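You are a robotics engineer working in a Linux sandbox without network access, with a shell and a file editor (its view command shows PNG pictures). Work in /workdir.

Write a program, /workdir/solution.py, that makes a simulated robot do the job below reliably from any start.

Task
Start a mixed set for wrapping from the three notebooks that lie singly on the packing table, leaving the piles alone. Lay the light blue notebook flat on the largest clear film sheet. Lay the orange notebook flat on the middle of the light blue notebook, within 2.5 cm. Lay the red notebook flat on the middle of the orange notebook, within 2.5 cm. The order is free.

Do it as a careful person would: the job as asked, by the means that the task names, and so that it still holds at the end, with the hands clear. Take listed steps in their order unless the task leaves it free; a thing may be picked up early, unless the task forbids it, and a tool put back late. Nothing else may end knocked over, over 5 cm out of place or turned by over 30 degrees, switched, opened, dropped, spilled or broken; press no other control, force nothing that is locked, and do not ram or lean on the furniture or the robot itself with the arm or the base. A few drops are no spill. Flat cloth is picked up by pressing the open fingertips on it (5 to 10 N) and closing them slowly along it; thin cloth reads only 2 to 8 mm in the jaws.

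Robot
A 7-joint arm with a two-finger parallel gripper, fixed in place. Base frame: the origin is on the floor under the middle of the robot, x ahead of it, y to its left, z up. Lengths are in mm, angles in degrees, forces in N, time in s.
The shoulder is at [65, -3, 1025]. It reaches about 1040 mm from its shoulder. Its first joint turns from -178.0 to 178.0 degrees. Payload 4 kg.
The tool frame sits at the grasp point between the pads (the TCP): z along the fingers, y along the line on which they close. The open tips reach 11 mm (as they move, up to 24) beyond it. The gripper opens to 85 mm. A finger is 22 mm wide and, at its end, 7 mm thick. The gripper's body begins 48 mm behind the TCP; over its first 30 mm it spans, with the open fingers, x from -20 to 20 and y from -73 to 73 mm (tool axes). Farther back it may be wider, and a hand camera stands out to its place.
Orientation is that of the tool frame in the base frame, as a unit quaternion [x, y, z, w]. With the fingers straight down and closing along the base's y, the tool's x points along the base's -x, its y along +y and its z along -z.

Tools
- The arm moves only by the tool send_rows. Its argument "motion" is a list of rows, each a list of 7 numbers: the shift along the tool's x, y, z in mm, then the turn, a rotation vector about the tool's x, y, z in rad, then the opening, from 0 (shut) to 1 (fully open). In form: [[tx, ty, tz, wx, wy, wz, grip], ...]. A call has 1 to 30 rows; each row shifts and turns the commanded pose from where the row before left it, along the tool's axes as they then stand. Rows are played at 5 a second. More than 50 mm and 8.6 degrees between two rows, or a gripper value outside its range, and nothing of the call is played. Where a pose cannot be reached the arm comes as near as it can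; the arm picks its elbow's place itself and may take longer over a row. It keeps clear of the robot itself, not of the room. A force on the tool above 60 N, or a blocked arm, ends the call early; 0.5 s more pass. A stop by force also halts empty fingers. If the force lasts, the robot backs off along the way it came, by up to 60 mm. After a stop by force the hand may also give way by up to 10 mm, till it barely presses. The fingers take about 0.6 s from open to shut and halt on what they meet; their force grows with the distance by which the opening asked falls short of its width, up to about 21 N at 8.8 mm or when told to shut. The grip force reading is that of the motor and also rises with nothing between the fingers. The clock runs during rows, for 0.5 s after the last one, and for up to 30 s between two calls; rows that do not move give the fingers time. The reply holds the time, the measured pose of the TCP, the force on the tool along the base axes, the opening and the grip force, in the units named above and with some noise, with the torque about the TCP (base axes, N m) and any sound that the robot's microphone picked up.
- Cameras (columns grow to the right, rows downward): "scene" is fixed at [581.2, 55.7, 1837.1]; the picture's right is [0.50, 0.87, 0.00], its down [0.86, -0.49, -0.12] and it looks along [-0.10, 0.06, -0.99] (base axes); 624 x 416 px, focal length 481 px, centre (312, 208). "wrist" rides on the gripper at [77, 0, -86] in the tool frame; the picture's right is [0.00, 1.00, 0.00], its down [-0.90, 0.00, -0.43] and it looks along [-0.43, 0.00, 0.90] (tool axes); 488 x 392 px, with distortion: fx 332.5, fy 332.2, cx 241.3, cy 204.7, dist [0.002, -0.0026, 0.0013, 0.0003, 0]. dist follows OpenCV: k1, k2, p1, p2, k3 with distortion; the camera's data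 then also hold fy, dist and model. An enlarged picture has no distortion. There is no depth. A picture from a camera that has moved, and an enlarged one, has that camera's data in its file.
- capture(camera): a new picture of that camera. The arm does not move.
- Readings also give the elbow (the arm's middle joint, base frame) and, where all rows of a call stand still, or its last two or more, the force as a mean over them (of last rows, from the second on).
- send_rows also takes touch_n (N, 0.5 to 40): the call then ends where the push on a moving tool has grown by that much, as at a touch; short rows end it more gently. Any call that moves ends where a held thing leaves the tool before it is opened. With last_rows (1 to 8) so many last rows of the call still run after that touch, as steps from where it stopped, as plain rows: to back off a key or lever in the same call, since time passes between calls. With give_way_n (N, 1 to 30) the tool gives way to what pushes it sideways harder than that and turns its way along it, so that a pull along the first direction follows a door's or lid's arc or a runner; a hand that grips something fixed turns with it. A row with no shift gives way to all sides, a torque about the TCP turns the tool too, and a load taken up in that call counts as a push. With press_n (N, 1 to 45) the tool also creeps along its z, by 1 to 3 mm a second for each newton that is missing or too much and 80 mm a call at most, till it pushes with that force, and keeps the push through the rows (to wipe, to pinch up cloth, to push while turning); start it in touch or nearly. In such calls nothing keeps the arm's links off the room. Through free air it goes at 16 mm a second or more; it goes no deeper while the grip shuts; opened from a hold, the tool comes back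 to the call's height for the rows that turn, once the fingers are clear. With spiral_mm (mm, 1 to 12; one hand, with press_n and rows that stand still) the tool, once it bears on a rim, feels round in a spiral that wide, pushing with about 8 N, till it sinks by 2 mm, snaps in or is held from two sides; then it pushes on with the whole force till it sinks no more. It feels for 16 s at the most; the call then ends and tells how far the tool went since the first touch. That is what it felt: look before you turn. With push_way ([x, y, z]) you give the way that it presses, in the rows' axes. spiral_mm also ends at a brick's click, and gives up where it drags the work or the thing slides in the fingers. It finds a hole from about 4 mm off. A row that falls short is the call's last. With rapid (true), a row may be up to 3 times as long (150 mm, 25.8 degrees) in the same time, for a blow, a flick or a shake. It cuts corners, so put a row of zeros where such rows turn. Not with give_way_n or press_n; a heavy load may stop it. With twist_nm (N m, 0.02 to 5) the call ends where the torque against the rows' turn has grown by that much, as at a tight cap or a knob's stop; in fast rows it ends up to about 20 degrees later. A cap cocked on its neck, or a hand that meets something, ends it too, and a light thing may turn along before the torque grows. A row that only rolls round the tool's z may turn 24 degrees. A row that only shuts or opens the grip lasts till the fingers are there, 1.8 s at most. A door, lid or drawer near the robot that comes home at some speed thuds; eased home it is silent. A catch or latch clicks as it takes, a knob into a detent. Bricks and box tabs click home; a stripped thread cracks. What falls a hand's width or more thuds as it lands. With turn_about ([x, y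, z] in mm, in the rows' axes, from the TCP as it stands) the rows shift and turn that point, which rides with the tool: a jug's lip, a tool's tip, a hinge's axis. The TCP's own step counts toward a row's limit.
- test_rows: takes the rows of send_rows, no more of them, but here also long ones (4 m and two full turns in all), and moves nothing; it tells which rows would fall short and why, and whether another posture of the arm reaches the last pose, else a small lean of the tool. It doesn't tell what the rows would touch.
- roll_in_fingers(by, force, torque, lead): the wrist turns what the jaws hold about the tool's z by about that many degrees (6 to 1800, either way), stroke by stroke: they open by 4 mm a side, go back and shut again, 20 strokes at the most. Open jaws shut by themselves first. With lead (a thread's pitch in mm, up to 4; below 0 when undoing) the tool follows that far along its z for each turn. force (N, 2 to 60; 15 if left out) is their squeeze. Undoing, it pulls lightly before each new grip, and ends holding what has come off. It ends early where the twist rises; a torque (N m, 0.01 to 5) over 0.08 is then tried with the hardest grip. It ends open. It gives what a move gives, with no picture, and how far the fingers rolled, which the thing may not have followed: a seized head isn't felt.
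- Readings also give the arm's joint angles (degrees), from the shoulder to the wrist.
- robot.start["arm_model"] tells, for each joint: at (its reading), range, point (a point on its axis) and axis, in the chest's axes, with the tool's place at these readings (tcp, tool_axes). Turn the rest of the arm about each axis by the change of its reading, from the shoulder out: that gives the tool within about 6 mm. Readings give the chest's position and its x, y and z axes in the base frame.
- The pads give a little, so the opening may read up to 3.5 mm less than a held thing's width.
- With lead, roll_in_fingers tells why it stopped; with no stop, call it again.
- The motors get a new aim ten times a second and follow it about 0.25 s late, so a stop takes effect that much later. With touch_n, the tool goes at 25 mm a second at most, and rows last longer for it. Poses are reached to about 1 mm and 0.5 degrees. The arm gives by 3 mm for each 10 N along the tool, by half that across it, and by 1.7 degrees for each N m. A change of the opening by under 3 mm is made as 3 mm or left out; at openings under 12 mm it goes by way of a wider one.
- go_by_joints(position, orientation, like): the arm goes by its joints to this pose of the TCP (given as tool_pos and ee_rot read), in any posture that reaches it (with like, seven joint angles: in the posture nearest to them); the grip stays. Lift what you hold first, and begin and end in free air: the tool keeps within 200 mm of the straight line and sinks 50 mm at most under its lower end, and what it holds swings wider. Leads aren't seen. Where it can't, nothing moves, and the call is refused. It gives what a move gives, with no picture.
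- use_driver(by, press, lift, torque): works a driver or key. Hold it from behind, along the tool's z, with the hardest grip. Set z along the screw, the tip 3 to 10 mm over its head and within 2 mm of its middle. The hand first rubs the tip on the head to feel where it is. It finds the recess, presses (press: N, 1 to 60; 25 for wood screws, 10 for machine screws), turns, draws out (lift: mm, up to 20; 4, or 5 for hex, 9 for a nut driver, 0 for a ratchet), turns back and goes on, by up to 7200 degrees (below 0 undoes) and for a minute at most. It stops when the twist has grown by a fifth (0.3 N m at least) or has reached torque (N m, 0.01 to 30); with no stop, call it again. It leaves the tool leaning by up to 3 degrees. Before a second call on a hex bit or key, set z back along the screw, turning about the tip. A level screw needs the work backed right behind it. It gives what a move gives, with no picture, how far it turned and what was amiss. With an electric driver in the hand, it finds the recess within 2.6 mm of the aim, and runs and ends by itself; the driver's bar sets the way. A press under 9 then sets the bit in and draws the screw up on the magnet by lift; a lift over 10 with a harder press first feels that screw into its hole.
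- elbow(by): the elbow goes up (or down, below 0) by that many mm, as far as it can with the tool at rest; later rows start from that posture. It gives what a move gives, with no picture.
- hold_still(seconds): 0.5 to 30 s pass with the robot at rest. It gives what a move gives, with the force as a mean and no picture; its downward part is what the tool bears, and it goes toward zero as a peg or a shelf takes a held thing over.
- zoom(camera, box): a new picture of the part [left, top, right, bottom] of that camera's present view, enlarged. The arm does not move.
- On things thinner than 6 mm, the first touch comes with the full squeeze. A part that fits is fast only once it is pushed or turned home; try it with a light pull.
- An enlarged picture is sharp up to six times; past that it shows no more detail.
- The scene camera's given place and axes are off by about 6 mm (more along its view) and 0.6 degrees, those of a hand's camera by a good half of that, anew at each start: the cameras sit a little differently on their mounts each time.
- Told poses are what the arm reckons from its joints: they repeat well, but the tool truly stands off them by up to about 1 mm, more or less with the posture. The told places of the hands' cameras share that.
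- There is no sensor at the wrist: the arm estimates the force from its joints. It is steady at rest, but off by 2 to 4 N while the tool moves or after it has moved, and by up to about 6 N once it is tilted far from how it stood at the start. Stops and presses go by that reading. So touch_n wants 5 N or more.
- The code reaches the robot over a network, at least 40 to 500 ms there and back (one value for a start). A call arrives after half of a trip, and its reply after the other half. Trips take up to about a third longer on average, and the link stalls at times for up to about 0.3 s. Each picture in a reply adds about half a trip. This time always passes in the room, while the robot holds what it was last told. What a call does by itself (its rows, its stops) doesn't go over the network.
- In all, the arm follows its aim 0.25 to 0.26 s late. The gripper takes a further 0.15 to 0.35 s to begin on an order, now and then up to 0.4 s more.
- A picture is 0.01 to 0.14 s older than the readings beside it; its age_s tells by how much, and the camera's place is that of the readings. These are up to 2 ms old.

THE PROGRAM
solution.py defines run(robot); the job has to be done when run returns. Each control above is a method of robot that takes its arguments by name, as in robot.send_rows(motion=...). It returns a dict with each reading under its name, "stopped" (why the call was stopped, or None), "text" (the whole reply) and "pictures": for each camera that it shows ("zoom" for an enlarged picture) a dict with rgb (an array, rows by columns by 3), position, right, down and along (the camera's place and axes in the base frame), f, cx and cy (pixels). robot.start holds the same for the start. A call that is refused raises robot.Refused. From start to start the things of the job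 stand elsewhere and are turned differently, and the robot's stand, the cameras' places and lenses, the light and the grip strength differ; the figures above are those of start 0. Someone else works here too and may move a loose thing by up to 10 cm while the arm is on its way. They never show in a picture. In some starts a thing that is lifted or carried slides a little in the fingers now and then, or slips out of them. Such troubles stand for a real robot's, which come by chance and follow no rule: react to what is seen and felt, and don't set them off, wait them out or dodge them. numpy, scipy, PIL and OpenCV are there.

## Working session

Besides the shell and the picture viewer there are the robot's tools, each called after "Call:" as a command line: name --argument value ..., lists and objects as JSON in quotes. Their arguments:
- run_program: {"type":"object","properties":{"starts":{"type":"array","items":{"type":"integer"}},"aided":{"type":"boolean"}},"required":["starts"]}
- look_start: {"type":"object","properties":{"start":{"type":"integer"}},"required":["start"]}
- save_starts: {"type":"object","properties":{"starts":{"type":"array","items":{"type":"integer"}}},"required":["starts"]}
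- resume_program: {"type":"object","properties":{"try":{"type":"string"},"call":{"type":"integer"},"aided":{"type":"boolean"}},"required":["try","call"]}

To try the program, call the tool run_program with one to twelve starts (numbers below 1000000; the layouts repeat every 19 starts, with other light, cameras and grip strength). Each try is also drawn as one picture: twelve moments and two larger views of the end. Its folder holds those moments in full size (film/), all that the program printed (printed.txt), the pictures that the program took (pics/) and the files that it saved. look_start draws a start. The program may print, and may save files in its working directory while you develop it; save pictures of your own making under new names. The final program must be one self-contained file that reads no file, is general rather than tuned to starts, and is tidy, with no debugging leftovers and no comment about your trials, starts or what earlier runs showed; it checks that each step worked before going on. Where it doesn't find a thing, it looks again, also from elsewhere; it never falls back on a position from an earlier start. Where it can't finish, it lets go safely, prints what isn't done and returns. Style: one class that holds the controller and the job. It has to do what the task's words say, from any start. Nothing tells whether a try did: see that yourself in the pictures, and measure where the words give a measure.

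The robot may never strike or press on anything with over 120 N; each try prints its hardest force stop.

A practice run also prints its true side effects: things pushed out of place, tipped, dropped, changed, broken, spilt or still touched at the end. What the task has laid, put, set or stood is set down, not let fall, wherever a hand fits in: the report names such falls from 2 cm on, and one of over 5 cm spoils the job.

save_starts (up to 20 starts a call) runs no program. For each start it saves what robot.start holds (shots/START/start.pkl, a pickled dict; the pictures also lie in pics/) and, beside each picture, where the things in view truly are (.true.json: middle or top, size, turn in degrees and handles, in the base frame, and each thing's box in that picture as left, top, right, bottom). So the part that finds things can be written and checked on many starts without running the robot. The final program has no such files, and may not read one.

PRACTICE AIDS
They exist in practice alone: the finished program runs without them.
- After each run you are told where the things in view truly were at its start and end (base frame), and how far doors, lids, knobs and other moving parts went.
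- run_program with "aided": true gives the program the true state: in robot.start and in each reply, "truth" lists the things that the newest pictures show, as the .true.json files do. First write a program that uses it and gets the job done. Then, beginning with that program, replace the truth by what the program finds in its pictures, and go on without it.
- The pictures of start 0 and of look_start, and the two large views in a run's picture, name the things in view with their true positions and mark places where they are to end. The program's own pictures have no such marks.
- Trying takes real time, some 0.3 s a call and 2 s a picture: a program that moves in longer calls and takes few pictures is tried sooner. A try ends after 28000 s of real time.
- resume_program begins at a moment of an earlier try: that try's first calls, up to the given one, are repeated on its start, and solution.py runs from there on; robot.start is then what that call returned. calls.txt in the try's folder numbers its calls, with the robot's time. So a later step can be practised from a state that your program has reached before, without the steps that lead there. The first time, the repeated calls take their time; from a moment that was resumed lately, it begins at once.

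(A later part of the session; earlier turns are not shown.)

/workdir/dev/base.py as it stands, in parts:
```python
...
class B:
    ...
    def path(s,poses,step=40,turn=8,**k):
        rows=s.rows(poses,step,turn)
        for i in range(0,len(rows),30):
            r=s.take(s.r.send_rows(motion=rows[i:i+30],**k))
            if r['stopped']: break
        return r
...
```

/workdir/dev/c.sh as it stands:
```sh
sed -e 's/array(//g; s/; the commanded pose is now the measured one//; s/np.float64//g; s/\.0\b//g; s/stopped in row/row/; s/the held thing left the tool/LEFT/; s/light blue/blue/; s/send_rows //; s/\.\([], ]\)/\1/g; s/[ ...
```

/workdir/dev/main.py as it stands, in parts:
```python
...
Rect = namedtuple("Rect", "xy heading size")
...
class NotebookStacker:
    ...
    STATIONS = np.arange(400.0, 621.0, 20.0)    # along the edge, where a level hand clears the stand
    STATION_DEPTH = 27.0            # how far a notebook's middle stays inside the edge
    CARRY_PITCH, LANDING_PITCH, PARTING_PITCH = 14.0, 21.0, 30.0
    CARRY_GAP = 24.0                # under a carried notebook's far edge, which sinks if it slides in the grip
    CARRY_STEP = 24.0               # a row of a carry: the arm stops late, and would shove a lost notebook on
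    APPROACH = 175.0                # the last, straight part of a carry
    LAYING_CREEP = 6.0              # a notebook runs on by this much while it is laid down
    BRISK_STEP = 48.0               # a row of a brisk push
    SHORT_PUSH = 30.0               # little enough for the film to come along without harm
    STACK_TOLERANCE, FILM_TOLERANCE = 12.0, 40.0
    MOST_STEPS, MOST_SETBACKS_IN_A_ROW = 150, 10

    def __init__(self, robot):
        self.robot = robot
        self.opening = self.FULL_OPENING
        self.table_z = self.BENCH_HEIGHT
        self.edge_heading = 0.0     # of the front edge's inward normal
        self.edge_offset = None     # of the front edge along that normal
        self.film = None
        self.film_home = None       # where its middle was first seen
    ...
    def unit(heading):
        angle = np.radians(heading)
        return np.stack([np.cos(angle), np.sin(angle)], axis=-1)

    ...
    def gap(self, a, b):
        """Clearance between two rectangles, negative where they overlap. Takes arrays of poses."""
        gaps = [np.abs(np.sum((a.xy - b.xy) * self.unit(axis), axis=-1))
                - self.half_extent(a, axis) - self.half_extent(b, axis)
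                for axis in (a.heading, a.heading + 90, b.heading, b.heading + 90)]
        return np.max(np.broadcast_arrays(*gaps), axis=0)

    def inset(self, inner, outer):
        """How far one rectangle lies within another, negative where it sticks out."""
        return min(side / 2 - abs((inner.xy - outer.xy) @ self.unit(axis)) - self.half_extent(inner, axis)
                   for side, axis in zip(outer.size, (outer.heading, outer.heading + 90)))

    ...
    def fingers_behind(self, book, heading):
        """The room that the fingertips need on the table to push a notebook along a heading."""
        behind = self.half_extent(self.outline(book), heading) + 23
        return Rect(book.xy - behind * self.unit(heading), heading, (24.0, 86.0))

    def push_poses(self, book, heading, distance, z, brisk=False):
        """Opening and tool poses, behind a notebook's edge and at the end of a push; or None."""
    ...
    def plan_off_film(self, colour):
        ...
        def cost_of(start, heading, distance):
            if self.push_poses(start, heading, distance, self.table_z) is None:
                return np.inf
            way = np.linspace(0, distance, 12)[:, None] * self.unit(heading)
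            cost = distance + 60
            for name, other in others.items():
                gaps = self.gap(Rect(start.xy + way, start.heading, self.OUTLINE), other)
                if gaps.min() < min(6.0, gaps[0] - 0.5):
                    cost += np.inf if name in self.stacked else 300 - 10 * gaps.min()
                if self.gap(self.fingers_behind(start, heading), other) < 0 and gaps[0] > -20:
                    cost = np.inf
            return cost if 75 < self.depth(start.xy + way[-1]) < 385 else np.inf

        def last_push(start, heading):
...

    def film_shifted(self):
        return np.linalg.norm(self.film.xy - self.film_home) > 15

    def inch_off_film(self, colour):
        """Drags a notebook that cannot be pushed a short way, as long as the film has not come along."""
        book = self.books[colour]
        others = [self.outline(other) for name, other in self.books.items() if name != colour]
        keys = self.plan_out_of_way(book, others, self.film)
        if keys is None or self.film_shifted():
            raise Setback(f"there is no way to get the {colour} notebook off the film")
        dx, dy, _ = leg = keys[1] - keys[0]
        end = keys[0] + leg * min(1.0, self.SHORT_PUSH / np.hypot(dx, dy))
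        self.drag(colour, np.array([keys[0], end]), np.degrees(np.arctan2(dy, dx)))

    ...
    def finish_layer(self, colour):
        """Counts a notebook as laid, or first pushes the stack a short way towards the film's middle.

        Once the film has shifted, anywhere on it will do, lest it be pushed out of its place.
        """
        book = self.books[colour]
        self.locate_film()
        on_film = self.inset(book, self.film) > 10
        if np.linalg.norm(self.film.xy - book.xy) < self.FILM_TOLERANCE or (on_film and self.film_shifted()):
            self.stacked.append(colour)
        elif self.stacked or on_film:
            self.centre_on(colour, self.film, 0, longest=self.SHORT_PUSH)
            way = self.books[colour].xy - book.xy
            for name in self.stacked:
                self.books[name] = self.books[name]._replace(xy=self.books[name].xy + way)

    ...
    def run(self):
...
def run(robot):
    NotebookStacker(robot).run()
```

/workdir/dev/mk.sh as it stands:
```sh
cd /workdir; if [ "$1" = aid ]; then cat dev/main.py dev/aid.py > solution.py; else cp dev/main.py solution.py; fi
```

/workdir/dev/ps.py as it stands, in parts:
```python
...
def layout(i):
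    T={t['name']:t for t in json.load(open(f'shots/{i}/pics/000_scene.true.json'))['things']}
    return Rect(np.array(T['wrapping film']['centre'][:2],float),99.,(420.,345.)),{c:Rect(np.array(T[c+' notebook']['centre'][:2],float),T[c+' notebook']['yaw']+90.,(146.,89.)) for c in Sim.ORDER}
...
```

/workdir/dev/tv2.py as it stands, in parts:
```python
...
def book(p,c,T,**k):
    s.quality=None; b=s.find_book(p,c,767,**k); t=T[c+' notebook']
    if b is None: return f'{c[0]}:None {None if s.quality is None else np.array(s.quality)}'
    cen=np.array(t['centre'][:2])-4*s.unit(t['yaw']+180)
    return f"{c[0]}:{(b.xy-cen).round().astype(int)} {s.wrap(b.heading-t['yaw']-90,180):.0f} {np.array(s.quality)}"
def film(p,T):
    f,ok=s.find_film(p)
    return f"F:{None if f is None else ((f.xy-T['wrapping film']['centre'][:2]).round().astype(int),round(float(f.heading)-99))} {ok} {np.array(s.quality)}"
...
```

Call:
run_program --starts '[1012,1013,1014,1015,1016,1017,1018,1019,1020,1021,1022,1023]'

```text
start 1012: the program ran to its end; ended at 218 s after 115 calls; force stops 0; side effects: none; picture: runs/043_start1012/film.png
truly, at the start (base frame, mm): light blue notebook middle [492.0, 127.0, 763.0], turned 99.0 degrees; wrapping film middle [625.0, -258.0, 760.0], its own corners [[422.0, -78.0, 760.0], [487.0, -492.0, 760.0], [828.0, -439.0, 760.0], [763.0, -24.0, 760.0]], 100% lying open; orange notebook middle [672.0, 239.0, 764.0], turned -90.0 degrees; red notebook middle [687.0, 404.0, 764.0], turned -90.0 degrees; strip of tape middle [637.0, -583.0, 854.0], turned -82.0 degrees
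truly, at the end (base frame, mm): light blue notebook middle [620.0, -265.0, 764.0], turned 10.0 degrees; wrapping film middle [625.0, -258.0, 760.0], its own corners [[422.0, -78.0, 760.0], [488.0, -493.0, 760.0], [828.0, -439.0, 760.0], [762.0, -24.0, 760.0]], 100% lying open; orange notebook middle [624.0, -261.0, 771.0], turned -170.0 degrees; red notebook middle [622.0, -261.0, 778.0], turned -170.0 degrees
truly, parts that move: cover of the light blue notebook turns from 0 (shut) to 170 (open) degrees: -0 at the start, -0 to -0 on the way, -0 at the end; tape roll turns from 0 (shut) to 360 (open) degrees: -0 at the start, -0 to -0 on the way, -0 at the end
The notebooks are stacked on the film.

start 1013: the program ran to its end; ended at 259 s after 157 calls; force stops 0; side effects: none; picture: runs/043_start1013/film.png
truly, at the start (base frame, mm): light blue notebook middle [461.0, 360.0, 763.0], turned 20.0 degrees; wrapping film middle [625.0, -158.0, 760.0], its own corners [[422.0, 22.0, 760.0], [487.0, -392.0, 760.0], [828.0, -338.0, 760.0], [763.0, 76.0, 760.0]], 100% lying open; orange notebook middle [685.0, 273.0, 764.0], turned -90.0 degrees; red notebook middle [655.0, 607.0, 764.0], turned -90.0 degrees; cover of the light blue notebook middle [465.0, 361.0, 767.0], turned to -0.0 degrees (shut 0.0, open 170.0)
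truly, at the end (base frame, mm): light blue notebook middle [622.0, -148.0, 764.0], turned 7.0 degrees; wrapping film middle [625.0, -167.0, 760.0], its own corners [[419.0, 10.0, 760.0], [492.0, -404.0, 760.0], [832.0, -344.0, 760.0], [759.0, 69.0, 760.0]], 100% lying open; orange notebook middle [628.0, -141.0, 771.0], turned -174.0 degrees; red notebook middle [628.0, -138.0, 778.0], turned -174.0 degrees
truly, parts that move: cover of the light blue notebook turns from 0 (shut) to 170 (open) degrees: -0 at the start, -0 to -0 on the way, -0 at the end; tape roll turns from 0 (shut) to 360 (open) degrees: -0 at the start, -0 to -0 on the way, -0 at the end
setback: the grip missed the notebook
setback: the notebook left the fingers
The notebooks are stacked on the film.

start 1014: the program ran to its end; ended at 234 s after 137 calls; force stops 0; side effects: none; picture: runs/043_start1014/film.png
truly, at the start (base frame, mm): light blue notebook middle [631.0, 142.0, 763.0], turned -172.0 degrees; wrapping film middle [625.0, -208.0, 760.0], its own corners [[422.0, -28.0, 760.0], [487.0, -442.0, 760.0], [828.0, -389.0, 760.0], [763.0, 26.0, 760.0]], 100% lying open; orange notebook middle [454.0, 306.0, 764.0], turned -90.0 degrees; red notebook middle [637.0, 405.0, 764.0], turned -90.0 degrees; cover of the light blue notebook middle [627.0, 141.0, 767.0], turned to -0.0 degrees (shut 0.0, open 170.0)
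truly, at the end (base frame, mm): light blue notebook middle [627.0, -208.0, 764.0], turned -172.0 degrees; wrapping film middle [625.0, -208.0, 760.0], its own corners [[422.0, -27.0, 760.0], [487.0, -442.0, 760.0], [828.0, -388.0, 760.0], [763.0, 26.0, 760.0]], 100% lying open; orange notebook middle [624.0, -202.0, 771.0], turned -172.0 degrees; red notebook middle [622.0, -211.0, 778.0], turned -172.0 degrees
truly, parts that move: cover of the light blue notebook turns from 0 (shut) to 170 (open) degrees: -0 at the start, -0 to -0 on the way, -0 at the end
setback: the notebook left the fingers
The notebooks are stacked on the film.

start 1015: the program ran to its end; ended at 174 s after 103 calls; force stops 0; side effects: none; picture: runs/043_start1015/film.png
truly, at the start (base frame, mm): light blue notebook middle [578.0, 198.0, 763.0], turned -113.0 degrees; wrapping film middle [675.0, -158.0, 760.0], its own corners [[472.0, 22.0, 760.0], [537.0, -392.0, 760.0], [878.0, -338.0, 760.0], [813.0, 76.0, 760.0]], 100% lying open; orange notebook middle [690.0, 349.0, 764.0], turned -90.0 degrees; red notebook middle [740.0, 470.0, 764.0], turned -90.0 degrees
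truly, at the end (base frame, mm): light blue notebook middle [678.0, -153.0, 764.0], turned -171.0 degrees; wrapping film middle [674.0, -161.0, 760.0], its own corners [[467.0, 16.0, 760.0], [541.0, -397.0, 760.0], [880.0, -337.0, 760.0], [807.0, 76.0, 760.0]], 100% lying open; orange notebook middle [677.0, -148.0, 771.0], turned -171.0 degrees; red notebook middle [677.0, -144.0, 778.0], turned -171.0 degrees
truly, parts that move: cover of the light blue notebook turns from 0 (shut) to 170 (open) degrees: -0 at the start, -0 to -0 on the way, -0 at the end; tape roll turns from 0 (shut) to 360 (open) degrees: -0 at the start, -0 to -0 on the way, -0 at the end
The notebooks are stacked on the film.

start 1016: the program ran to its end; ended at 296 s after 184 calls; force stops 0; side effects: none; picture: runs/043_start1016/film.png
truly, at the start (base frame, mm): light blue notebook middle [665.0, 63.0, 763.0], turned -113.0 degrees; wrapping film middle [725.0, -258.0, 760.0], its own corners [[522.0, -78.0, 760.0], [587.0, -492.0, 760.0], [928.0, -438.0, 760.0], [863.0, -24.0, 760.0]], 100% lying open; orange notebook middle [726.0, 214.0, 764.0], turned -90.0 degrees; red notebook middle [842.0, 328.0, 764.0], turned -90.0 degrees; cover of the light blue notebook middle [664.0, 59.0, 767.0], turned to -0.0 degrees (shut 0.0, open 170.0)
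truly, at the end (base frame, mm): light blue notebook middle [743.0, -352.0, 764.0], turned -172.0 degrees; wrapping film middle [730.0, -275.0, 760.0], its own corners [[525.0, -97.0, 760.0], [594.0, -511.0, 760.0], [935.0, -454.0, 760.0], [866.0, -40.0, 760.0]], 100% lying open; orange notebook middle [595.0, -222.0, 764.0], turned -172.0 degrees; red notebook middle [842.0, 328.0, 764.0], turned -90.0 degrees; cover of the light blue notebook middle [739.0, -352.0, 767.0], turned to -0.0 degrees (shut 0.0, open 170.0)
truly, parts that move: cover of the light blue notebook turns from 0 (shut) to 170 (open) degrees: -0 at the start, -0 to -0 on the way, -0 at the end
setback: the notebook left the fingers
setback: the notebook left the fingers
setback: the notebook left the fingers
setback: there is no way to get the orange notebook off the film
setback: there is no way to get the orange notebook off the film
setback: there is no way to get the orange notebook off the film
setback: there is no way to get the orange notebook off the film
setback: there is no way to get the orange notebook off the film
setback: there is no way to get the orange notebook off the film
setback: there is no way to get the orange notebook off the film
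setback: there is no way to get the orange notebook off the film
setback: there is no way to get the orange notebook off the film
setback: there is no way to get the orange notebook off the film
Not laid in place: orange, red

start 1017: the program ran to its end; ended at 255 s after 161 calls; force stops 0; side effects: none; picture: runs/043_start1017/film.png
truly, at the start (base frame, mm): light blue notebook middle [704.0, 119.0, 763.0], turned -147.0 degrees; wrapping film middle [675.0, -208.0, 760.0], its own corners [[472.0, -28.0, 760.0], [537.0, -443.0, 760.0], [878.0, -389.0, 760.0], [813.0, 26.0, 760.0]], 100% lying open; orange notebook middle [556.0, 411.0, 764.0], turned -90.0 degrees; red notebook middle [500.0, 586.0, 764.0], turned -90.0 degrees
truly, at the end (base frame, mm): light blue notebook middle [685.0, -200.0, 764.0], turned -163.0 degrees; wrapping film middle [676.0, -211.0, 760.0], its own corners [[472.0, -31.0, 760.0], [539.0, -445.0, 760.0], [879.0, -391.0, 760.0], [813.0, 24.0, 760.0]], 100% lying open; orange notebook middle [680.0, -197.0, 771.0], turned -164.0 degrees; red notebook middle [678.0, -197.0, 778.0], turned -163.0 degrees
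truly, parts that move: cover of the light blue notebook turns from 0 (shut) to 170 (open) degrees: -0 at the start, -0 to -0 on the way, -0 at the end; tape roll turns from 0 (shut) to 360 (open) degrees: -0 at the start, -0 to -0 on the way, -0 at the end
setback: the notebook left the fingers
The notebooks are stacked on the film.

start 1018: the program ran to its end; ended at 185 s after 102 calls; force stops 0; side effects: none; picture: runs/043_start1018/film.png
truly, at the start (base frame, mm): light blue notebook middle [485.0, 42.0, 763.0], turned 146.0 degrees; wrapping film middle [625.0, -258.0, 760.0], its own corners [[422.0, -78.0, 760.0], [487.0, -492.0, 760.0], [828.0, -439.0, 760.0], [763.0, -24.0, 760.0]], 100% lying open; orange notebook middle [641.0, 416.0, 764.0], turned -90.0 degrees; red notebook middle [604.0, 526.0, 764.0], turned -90.0 degrees; cover of the light blue notebook middle [482.0, 44.0, 767.0], turned to -0.0 degrees (shut 0.0, open 170.0)
truly, at the end (base frame, mm): light blue notebook middle [624.0, -260.0, 763.0], turned 9.0 degrees; wrapping film middle [625.0, -259.0, 760.0], its own corners [[422.0, -78.0, 760.0], [488.0, -493.0, 760.0], [828.0, -439.0, 760.0], [762.0, -24.0, 760.0]], 100% lying open; orange notebook middle [630.0, -252.0, 771.0], turned -171.0 degrees; red notebook middle [629.0, -253.0, 778.0], turned -172.0 degrees
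truly, parts that move: cover of the light blue notebook turns from 0 (shut) to 170 (open) degrees: -0 at the start, -0 to -0 on the way, -0 at the end
The notebooks are stacked on the film.

start 1019: the program ran to its end; ended at 439 s after 232 calls; force stops 0; side effects: none; picture: runs/043_start1019/film.png
truly, at the start (base frame, mm): light blue notebook middle [661.0, 229.0, 763.0], turned 149.0 degrees; wrapping film middle [625.0, -208.0, 760.0], its own corners [[422.0, -28.0, 760.0], [487.0, -442.0, 760.0], [828.0, -389.0, 760.0], [763.0, 26.0, 760.0]], 100% lying open; orange notebook middle [472.0, 500.0, 764.0], turned -90.0 degrees; red notebook middle [568.0, 649.0, 764.0], turned -90.0 degrees
truly, at the end (base frame, mm): light blue notebook middle [625.0, -221.0, 764.0], turned 9.0 degrees; wrapping film middle [627.0, -213.0, 760.0], its own corners [[422.0, -35.0, 760.0], [492.0, -449.0, 760.0], [832.0, -392.0, 760.0], [762.0, 22.0, 760.0]], 100% lying open; orange notebook middle [635.0, -224.0, 771.0], turned -171.0 degrees; red notebook middle [635.0, -222.0, 778.0], turned -170.0 degrees
truly, parts that move: cover of the light blue notebook turns from 0 (shut) to 170 (open) degrees: -0 at the start, -0 to -0 on the way, -0 at the end
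setback: the orange notebook was no longer under the fingers
setback: the notebook left the fingers
setback: the notebook left the fingers
The notebooks are stacked on the film.

start 1020: the program ran to its end; ended at 212 s after 116 calls; force stops 0; side effects: none; picture: runs/043_start1020/film.png
truly, at the start (base frame, mm): light blue notebook middle [753.0, 124.0, 763.0], turned 35.0 degrees; wrapping film middle [675.0, -208.0, 760.0], its own corners [[472.0, -28.0, 760.0], [537.0, -443.0, 760.0], [878.0, -389.0, 760.0], [813.0, 26.0, 760.0]], 100% lying open; orange notebook middle [537.0, 312.0, 764.0], turned -90.0 degrees; red notebook middle [759.0, 344.0, 764.0], turned -90.0 degrees
truly, at the end (base frame, mm): light blue notebook middle [673.0, -211.0, 764.0], turned 9.0 degrees; wrapping film middle [675.0, -209.0, 760.0], its own corners [[472.0, -28.0, 760.0], [537.0, -443.0, 760.0], [878.0, -389.0, 760.0], [813.0, 26.0, 760.0]], 100% lying open; orange notebook middle [685.0, -208.0, 771.0], turned -171.0 degrees; red notebook middle [684.0, -207.0, 778.0], turned -171.0 degrees
truly, parts that move: cover of the light blue notebook turns from 0 (shut) to 170 (open) degrees: -0 at the start, -0 to -0 on the way, -0 at the end; tape roll turns from 0 (shut) to 360 (open) degrees: -0 at the start, -0 to -0 on the way, -0 at the end
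The notebooks are stacked on the film.

start 1021: the program ran to its end; ended at 302 s after 159 calls; force stops 0; side effects: none; picture: runs/043_start1021/film.png
truly, at the start (base frame, mm): light blue notebook middle [602.0, 137.0, 763.0], turned -65.0 degrees; wrapping film middle [625.0, -208.0, 760.0], its own corners [[422.0, -28.0, 760.0], [487.0, -442.0, 760.0], [828.0, -389.0, 760.0], [763.0, 26.0, 760.0]], 100% lying open; orange notebook middle [441.0, 285.0, 764.0], turned -90.0 degrees; red notebook middle [512.0, 654.0, 764.0], turned -90.0 degrees; cover of the light blue notebook middle [604.0, 134.0, 767.0], turned to -0.0 degrees (shut 0.0, open 170.0)
truly, at the end (base frame, mm): light blue notebook middle [625.0, -225.0, 764.0], turned -170.0 degrees; wrapping film middle [626.0, -219.0, 760.0], its own corners [[425.0, -36.0, 760.0], [486.0, -451.0, 760.0], [827.0, -401.0, 760.0], [766.0, 14.0, 760.0]], 100% lying open; orange notebook middle [619.0, -220.0, 771.0], turned -171.0 degrees; red notebook middle [619.0, -226.0, 778.0], turned -171.0 degrees
truly, parts that move: cover of the light blue notebook turns from 0 (shut) to 170 (open) degrees: -0 at the start, -0 to -0 on the way, -0 at the end; tape roll turns from 0 (shut) to 360 (open) degrees: -0 at the start, -0 to -0 on the way, -0 at the end
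setback: the notebook left the fingers
setback: the notebook left the fingers
The notebooks are stacked on the film.

start 1022: the program ran to its end; ended at 189 s after 102 calls; force stops 0; side effects: none; picture: runs/043_start1022/film.png
truly, at the start (base frame, mm): light blue notebook middle [730.0, 275.0, 763.0], turned -151.0 degrees; wrapping film middle [625.0, -158.0, 760.0], its own corners [[422.0, 22.0, 760.0], [487.0, -392.0, 760.0], [828.0, -339.0, 760.0], [763.0, 76.0, 760.0]], 100% lying open; orange notebook middle [497.0, 100.0, 764.0], turned -90.0 degrees; red notebook middle [545.0, 666.0, 764.0], turned -90.0 degrees; cover of the light blue notebook middle [727.0, 273.0, 767.0], turned to -0.0 degrees (shut 0.0, open 170.0)
truly, at the end (base frame, mm): light blue notebook middle [628.0, -159.0, 764.0], turned -170.0 degrees; wrapping film middle [625.0, -158.0, 760.0], its own corners [[422.0, 22.0, 760.0], [487.0, -393.0, 760.0], [828.0, -339.0, 760.0], [763.0, 76.0, 760.0]], 100% lying open; orange notebook middle [626.0, -155.0, 771.0], turned -171.0 degrees; red notebook middle [625.0, -157.0, 778.0], turned -170.0 degrees
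truly, parts that move: cover of the light blue notebook turns from 0 (shut) to 170 (open) degrees: -0 at the start, -0 to -0 on the way, -0 at the end
The notebooks are stacked on the film.

start 1023: the program ran to its end; ended at 378 s after 199 calls; force stops 0; side effects: none; picture: runs/043_start1023/film.png
truly, at the start (base frame, mm): light blue notebook middle [723.0, 37.0, 763.0], turned 41.0 degrees; wrapping film middle [725.0, -208.0, 760.0], its own corners [[522.0, -28.0, 760.0], [587.0, -443.0, 760.0], [928.0, -389.0, 760.0], [863.0, 26.0, 760.0]], 100% lying open; orange notebook middle [802.0, 329.0, 764.0], turned -90.0 degrees; red notebook middle [769.0, 497.0, 764.0], turned -90.0 degrees; cover of the light blue notebook middle [726.0, 40.0, 767.0], turned to -0.0 degrees (shut 0.0, open 170.0)
truly, at the end (base frame, mm): light blue notebook middle [722.0, -212.0, 764.0], turned 10.0 degrees; wrapping film middle [728.0, -207.0, 760.0], its own corners [[523.0, -28.0, 760.0], [592.0, -443.0, 760.0], [932.0, -387.0, 760.0], [864.0, 28.0, 760.0]], 100% lying open; orange notebook middle [731.0, -209.0, 771.0], turned -171.0 degrees; red notebook middle [731.0, -213.0, 778.0], turned -170.0 degrees
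truly, parts that move: cover of the light blue notebook turns from 0 (shut) to 170 (open) degrees: -0 at the start, -0 to -0 on the way, -0 at the end; tape roll turns from 0 (shut) to 360 (open) degrees: -0 at the start, -0 to -0 on the way, -0 at the end
setback: the grip missed the notebook
The notebooks are stacked on the film.
```

View /workdir/runs/043_start1016/film.png

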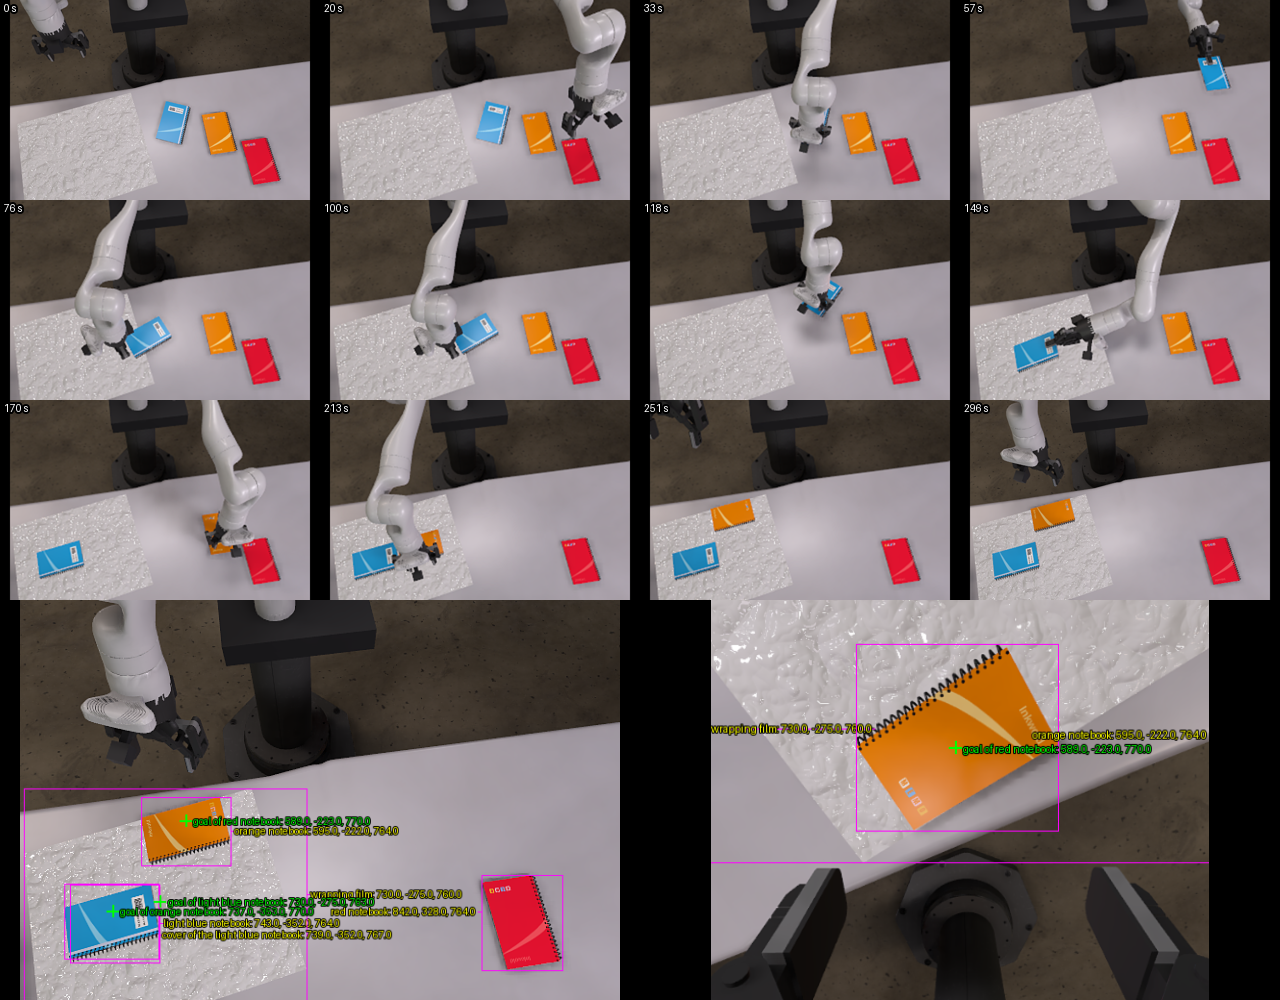

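```bash
cd /workdir; awk '$2>100 && $2<262' runs/043_start1016/calls.txt | awk '{printf "%s:%s%s ", $1,$2,($4=="capture"?"c":"")}'; echo; ls runs/043_start1016/pics | grep png | tr '\n' ' '
```

```text
57:101.7 58:102.7 59:104.1 60:104.3c 61:107.3 62:107.6c 63:110.7 64:112.0 65:114.1 66:114.3c 67:115.9 68:118.5 69:121.0 70:123.4 71:124.8 72:126.0 73:128.1 74:128.3c 75:131.8 76:134.0 77:136.8 78:139.1 79:140.8 80:146.1 81:148.6 82:150.5 83:151.7 84:154.6 85:154.8c 86:156.2 87:156.5c 88:159.1 89:159.3c 90:159.8c 91:163.5 92:163.7c 93:166.6 94:167.9 95:170.1 96:170.3c 97:171.8 98:174.6 99:177.2 100:179.3 101:180.5 102:182.6 103:182.8c 104:186.4 105:188.0 106:190.7 107:192.4 108:193.9 109:200.2 110:201.4 111:204.1 112:204.4c 113:207.2 114:207.4c 115:209.8 116:210.0c 117:211.9 118:213.2 119:215.8 120:216.8 121:217.8 122:220.8 123:221.7 124:223.0 125:224.9 126:225.1c 127:227.9 128:228.2c 129:230.6 130:230.9c 131:232.1 132:232.3c 133:235.0 134:235.2c 135:238.4 136:238.6c 137:239.9 138:240.1c 139:242.8 140:243.1c 141:245.6 142:245.8c 143:247.1 144:247.3c 145:250.7 146:250.9c 147:253.3 148:253.6c 149:254.8 150:255.0c 151:257.7 152:257.9c 153:260.3 154:260.5c 155:261.8 
000_scene.png 000_wrist.png 004_wrist.png 005_scene.png 007_wrist.png 008_scene.png 010_wrist.png 013_wrist.png 014_scene.png 016_wrist.png 021_wrist.png 032_wrist.png 044_wrist.png 047_wrist.png 049_wrist.png 062_wrist.png 064_wrist.png 075_scene.png 077_wrist.png 082_wrist.png 092_wrist.png 106_wrist.png 108_wrist.png 111_wrist.png 112_scene.png 114_wrist.png 119_wrist.png 127_wrist.png 138_wrist.png 140_wrist.png 142_wrist.png 154_wrist.png 156_wrist.png 158_wrist.png 160_wrist.png 162_wrist.png 165_wrist.png 167_wrist.png 169_wrist.png 171_wrist.png 173_wrist.png 175_wrist.png 178_wrist.png 180_wrist.png 182_wrist.png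 184_wrist.png 186_wrist.png 189_wrist.png 191_wrist.png 193_wrist.png 195_wrist.png 197_wrist.png 199_wrist.png 202_wrist.png 204_wrist.png 206_wrist.png 208_wrist.png 210_wrist.png 212_wrist.png 214_wrist.png 217_wrist.png 
```

```bash
cd /workdir && cp dev/main.py dev/final_043.py && python3 - <<'EOF'
p='dev/main.py'; s=open(p).read()
def rep(a,b):
    global s
    assert s.count(a)==1,(a,s.count(a))
    s=s.replace(a,b)
rep('''    SHORT_PUSH = 30.0               # little enough for the film to come along without harm
''','''    SHORT_PUSH = 30.0               # little enough for the film to come along without harm
    LEAST_PUSH = 12.0
    FILM_LEEWAY = 40.0              # how far the film may get from its place
''')
rep('''            if self.push_poses(start, heading, distance, self.table_z) is None:
                return np.inf
            way = np.linspace(0, distance, 12)[:, None] * self.unit(heading)
            cost = distance + 60
''','''            way = np.linspace(0, distance, 12)[:, None] * self.unit(heading)
            fingers, depth = self.fingers_behind(start, heading), self.depth(start.xy + way[-1])
            astray = max(90 - depth, depth - 355, 0)        # towards the table's edge, or the things at its back
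            if (astray > 45 or self.depth(fingers.xy) < 15
                    or self.push_poses(start, heading, distance, self.table_z) is None):
                return np.inf
            cost = distance + 60 + 6 * astray
''')
rep('''                if self.gap(self.fingers_behind(start, heading), other) < 0 and gaps[0] > -20:
                    cost = np.inf
            return cost if 75 < self.depth(start.xy + way[-1]) < 385 else np.inf
''','''                if self.gap(fingers, other) < 0 and gaps[0] > -20:
                    cost = np.inf
            return cost
''')
rep('''    def film_shifted(self):
        return np.linalg.norm(self.film.xy - self.film_home) > 15
''','''    def film_slack(self):
        """How far a notebook may be moved in one go, should the film come along."""
        return min(self.SHORT_PUSH, self.FILM_LEEWAY - np.linalg.norm(self.film.xy - self.film_home))
''')
rep('''        if keys is None or self.film_shifted():
''','''        if keys is None or self.film_slack() < self.LEAST_PUSH:
''')
rep('''min(1.0, self.SHORT_PUSH / np.hypot(dx, dy))''','''min(1.0, self.film_slack() / np.hypot(dx, dy))''')
rep('''        Once the film has shifted, anywhere on it will do, lest it be pushed out of its place.
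''','''        Once the film has shifted far, anywhere on it will do, lest it be pushed out of its place.
''')
rep('''        on_film = self.inset(book, self.film) > 10
        if np.linalg.norm(self.film.xy - book.xy) < self.FILM_TOLERANCE or (on_film and self.film_shifted()):
''','''        on_film, slack = self.inset(book, self.film) > 10, self.film_slack()
        if np.linalg.norm(self.film.xy - book.xy) < self.FILM_TOLERANCE or (on_film and slack < self.LEAST_PUSH):
''')
rep('''longest=self.SHORT_PUSH)''','''longest=max(slack, self.LEAST_PUSH))''')
open(p,'w').write(s)
EOF
awk 'length>120' dev/main.py
cat > dev/ps3.py <<'EOF'
# realistic dead-end test: stack anywhere the program accepts, film shifted, noisy pushes, notebook dropped on the approach
import sys,numpy as np
sys.path.insert(0,'dev'); from ps import *
class Sim2(Sim):
    def push(s,c,h,d,l=0,brisk=False):
        super().push(c,h,d,l,brisk); b=s.books[c]; s.books[c]=b._replace(xy=b.xy+s.rng.normal(0,3,2),heading=b.heading+s.rng.normal(0,1.5))
def two(seed):
    rng=np.random.default_rng(seed); film,books=layout(seed%19); g=NotebookStacker(R); g.edge_offset=film.xy[0]-240.7
    home=film.xy; film=film._replace(xy=home+rng.uniform(0,32)*g.unit(rng.normal(-80,25)))
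    base=Rect(film.xy+rng.uniform(-28,28,2)+(0,-rng.choice([0,0,0,50])),-81+rng.normal(0,5),(146.,89.))
    while True:
        n=Rect(base.xy+rng.uniform(80,300)*g.unit(base.heading+180+rng.normal(0,14)),-72+rng.normal(0,16),(146.,89.))
        if -6<g.gap(n,base) and g.gap(n,books['red'])>0: break
    books['light blue']=base; books['orange']=n
    init={c:(b.xy.round(),round(b.heading)) for c,b in books.items()}
    s=Sim2(film,books,rng,0); s.film_home=home; s.edge_offset=home[0]-240.7+rng.normal(0,5); s.edge_heading=rng.normal(0,.7); s.stacked=['light blue']; o=io.StringIO()
    s.finish_layer=lambda c:s.stacked.append(c)
    with contextlib.redirect_stdout(o): s.run()
    return seed,len(s.stacked)==3,s.ev,s.warn,init,o.getvalue().splitlines()[-2:],round(float(g.gap(n,base))),home,round(s.film_slack())
if __name__=='__main__':
    a,b=int(sys.argv[1]),int(sys.argv[2])
    with Pool() as p: res=p.map(two,range(a,b),1)
    print('ok',sum(r[1] for r in res),'of',len(res),'max steps',max(len(r[2]) for r in res),'warn',sum(bool(r[3]) for r in res))
    n=0
    for r in res:
        if (not r[1] or r[3] or len(r[2])>30) and n<int(sys.argv[3]): n+=1; print(r[0],r[1],r[3],'gap',r[6],r[7],'slack',r[8],r[4]['light blue'],r[4]['orange'],list(dict.fromkeys(map(str,r[2])))[-3:],r[5][0][:50] if not r[1] else '')
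EOF
time python3 dev/ps3.py 0 500 14
```

```text
ok 499 of 500 max steps 8 warn 0
280 False [] gap -5 [ 625. -208.] slack 8 (array([ 666., -211.]), -83) (array([585., -82.]), -100) [] setback: there is no way to get the orange noteboo
real	4m55.165s
user	9m31.389s
sys	0m4.897s
```

```bash
cd /workdir; sh dev/mk.sh aid && cat >> solution.py <<'EOF'

def TWEAK(s):
    f=s.plan_off_film; n=[0]
    def g(c):
        n[0]+=1
        return None if n[0]<=2 else f(c)
    s.plan_off_film=g
    s.FILM_TOLERANCE=100.
EOF
```

```text
(no output)
```

Call:
resume_program --try "043_start1016" --call 112 --aided true

```text
start 1016: the program ran to its end; ended at 459 s after 144 calls; force stops 0; side effects: none; picture: runs/044_start1016/film.png
truly, at the start (base frame, mm): light blue notebook middle [665.0, 63.0, 763.0], turned -113.0 degrees; wrapping film middle [725.0, -258.0, 760.0], its own corners [[522.0, -78.0, 760.0], [587.0, -492.0, 760.0], [928.0, -438.0, 760.0], [863.0, -24.0, 760.0]], 100% lying open; orange notebook middle [726.0, 214.0, 764.0], turned -90.0 degrees; red notebook middle [842.0, 328.0, 764.0], turned -90.0 degrees; cover of the light blue notebook middle [664.0, 59.0, 767.0], turned to -0.0 degrees (shut 0.0, open 170.0)
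truly, at the end (base frame, mm): light blue notebook middle [736.0, -314.0, 764.0], turned -171.0 degrees; wrapping film middle [725.0, -240.0, 760.0], its own corners [[522.0, -60.0, 760.0], [588.0, -474.0, 760.0], [929.0, -420.0, 760.0], [862.0, -5.0, 760.0]], 100% lying open; orange notebook middle [736.0, -314.0, 771.0], turned -173.0 degrees; red notebook middle [736.0, -313.0, 778.0], turned -173.0 degrees
truly, parts that move: cover of the light blue notebook turns from 0 (shut) to 170 (open) degrees: -0 at the start, -0 to -0 on the way, -0 at the end; tape roll turns from 0 (shut) to 360 (open) degrees: -0 at the start, -0 to -0 on the way, -0 at the end
The notebooks are stacked on the film.
```

```bash
cd /workdir && sh dev/c.sh runs/044_start1016/log.txt | grep -v touch_down | cut -c1-100
```

```text
210 locate_edge -0.5 480
215 locate_film 727 -281 99.5 730 -275 760
219 locate orange 715 -206 98 719 -202 764 -172 0
223 locate red 843 322 0 842 328 764 -90 0
228 locate blue 738 -355 98 743 -352 764 -172 0
231 locate_film 727 -281 99.5 730 -275 760
235 locate orange 715 -205 98 719 -202 764 -172 0
235 locate_covered blue 739 -355 98 743 -352 764 -172 0
238 locate_film 727 -281 99.5 730 -275 760
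240 locate orange 715 -206 98 719 -202 764 -172 0
252 drag orange 715 -206 98 715 -176 98 46 759.4
256 locate orange 716 -178 98 720 -174 764 -172 0
256 locate_covered blue 737 -338 98 741 -336 764 -172 0
258 locate_film 724 -261 99.5 728 -258 760
261 locate orange 716 -177 98 720 -174 764 -172 0
272 drag orange 716 -177 98 711 -158 98 46 759.4
276 locate orange 712 -160 100 716 -156 764 -170 0
276 locate_covered blue 734 -321 98 738 -318 764 -172 0
279 locate_film 722 -247 99.5 725 -240 760
282 locate orange 712 -160 100 716 -156 764 -170 0
294 push orange 190 120
298 locate orange 590 -181 100 594 -178 764 -171 0
298 locate_covered blue 734 -321 98 738 -318 764 -172 0
301 locate_film 724 -246 99 725 -240 760
304 locate orange 590 -181 100 594 -178 764 -171 0
320 push orange 100 220
325 locate orange 554 34 100 557 37 764 -170 0
343 drag orange 554 34 100 533 215 140 511 396 180 46 759.4
346 locate orange 513 391 -2 511 397 764 -92 0
357 take -2 36 7.2 101.3 88 30.7 98.8 79.6 58.5 -90.2
364 sight_landing 734 -321 36 -> 733 -321 36 738 -318 764 -172 0
367 in hand 3 0 71 expected z 62 yaw -1 7.2
378 lay 733 -315 -82 17.5 71.4 27.4 64.3 43.2 55.4 -28.1
382 locate orange 734 -337 98 738 -334 771 -173 0
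382 locate_covered blue 732 -319 98 737 -317 764 -172 0
390 push orange 98 18 1
393 locate orange 732 -318 98 736 -314 771 -173 0
393 locate_covered blue 732 -318 98 737 -314 764 -171 0
396 locate_film 722 -247 99.5 725 -240 760
401 locate red 843 323 0 842 328 764 -90 0
417 drag red 843 323 0 677 389 0 511 456 0 49 759.4
420 locate red 519 454 0 517 460 764 -90 0
430 take 0 31 7.2 97.1 86.4 25.8 90.1 82.8 64.8 -83.3
438 sight_landing 732 -318 31 -> 731 -318 31 736 -314 771 -173 0
441 in hand 4 -1 66 expected z 67 yaw 0 7.2
450 lay 730 -312 -82 16.5 70.2 24.4 64.4 45.9 57.5 -29.5
455 locate red 732 -316 98 736 -313 778 -173 0
455 locate_covered orange 732 -316 98 736 -314 771 -173 0
455 locate_covered blue 732 -316 98 736 -314 764 -171 0
458 locate_film 722 -247 99.5 725 -240 760
```

```bash
cd /workdir; sh dev/mk.sh aid
```

```text
(no output)
```

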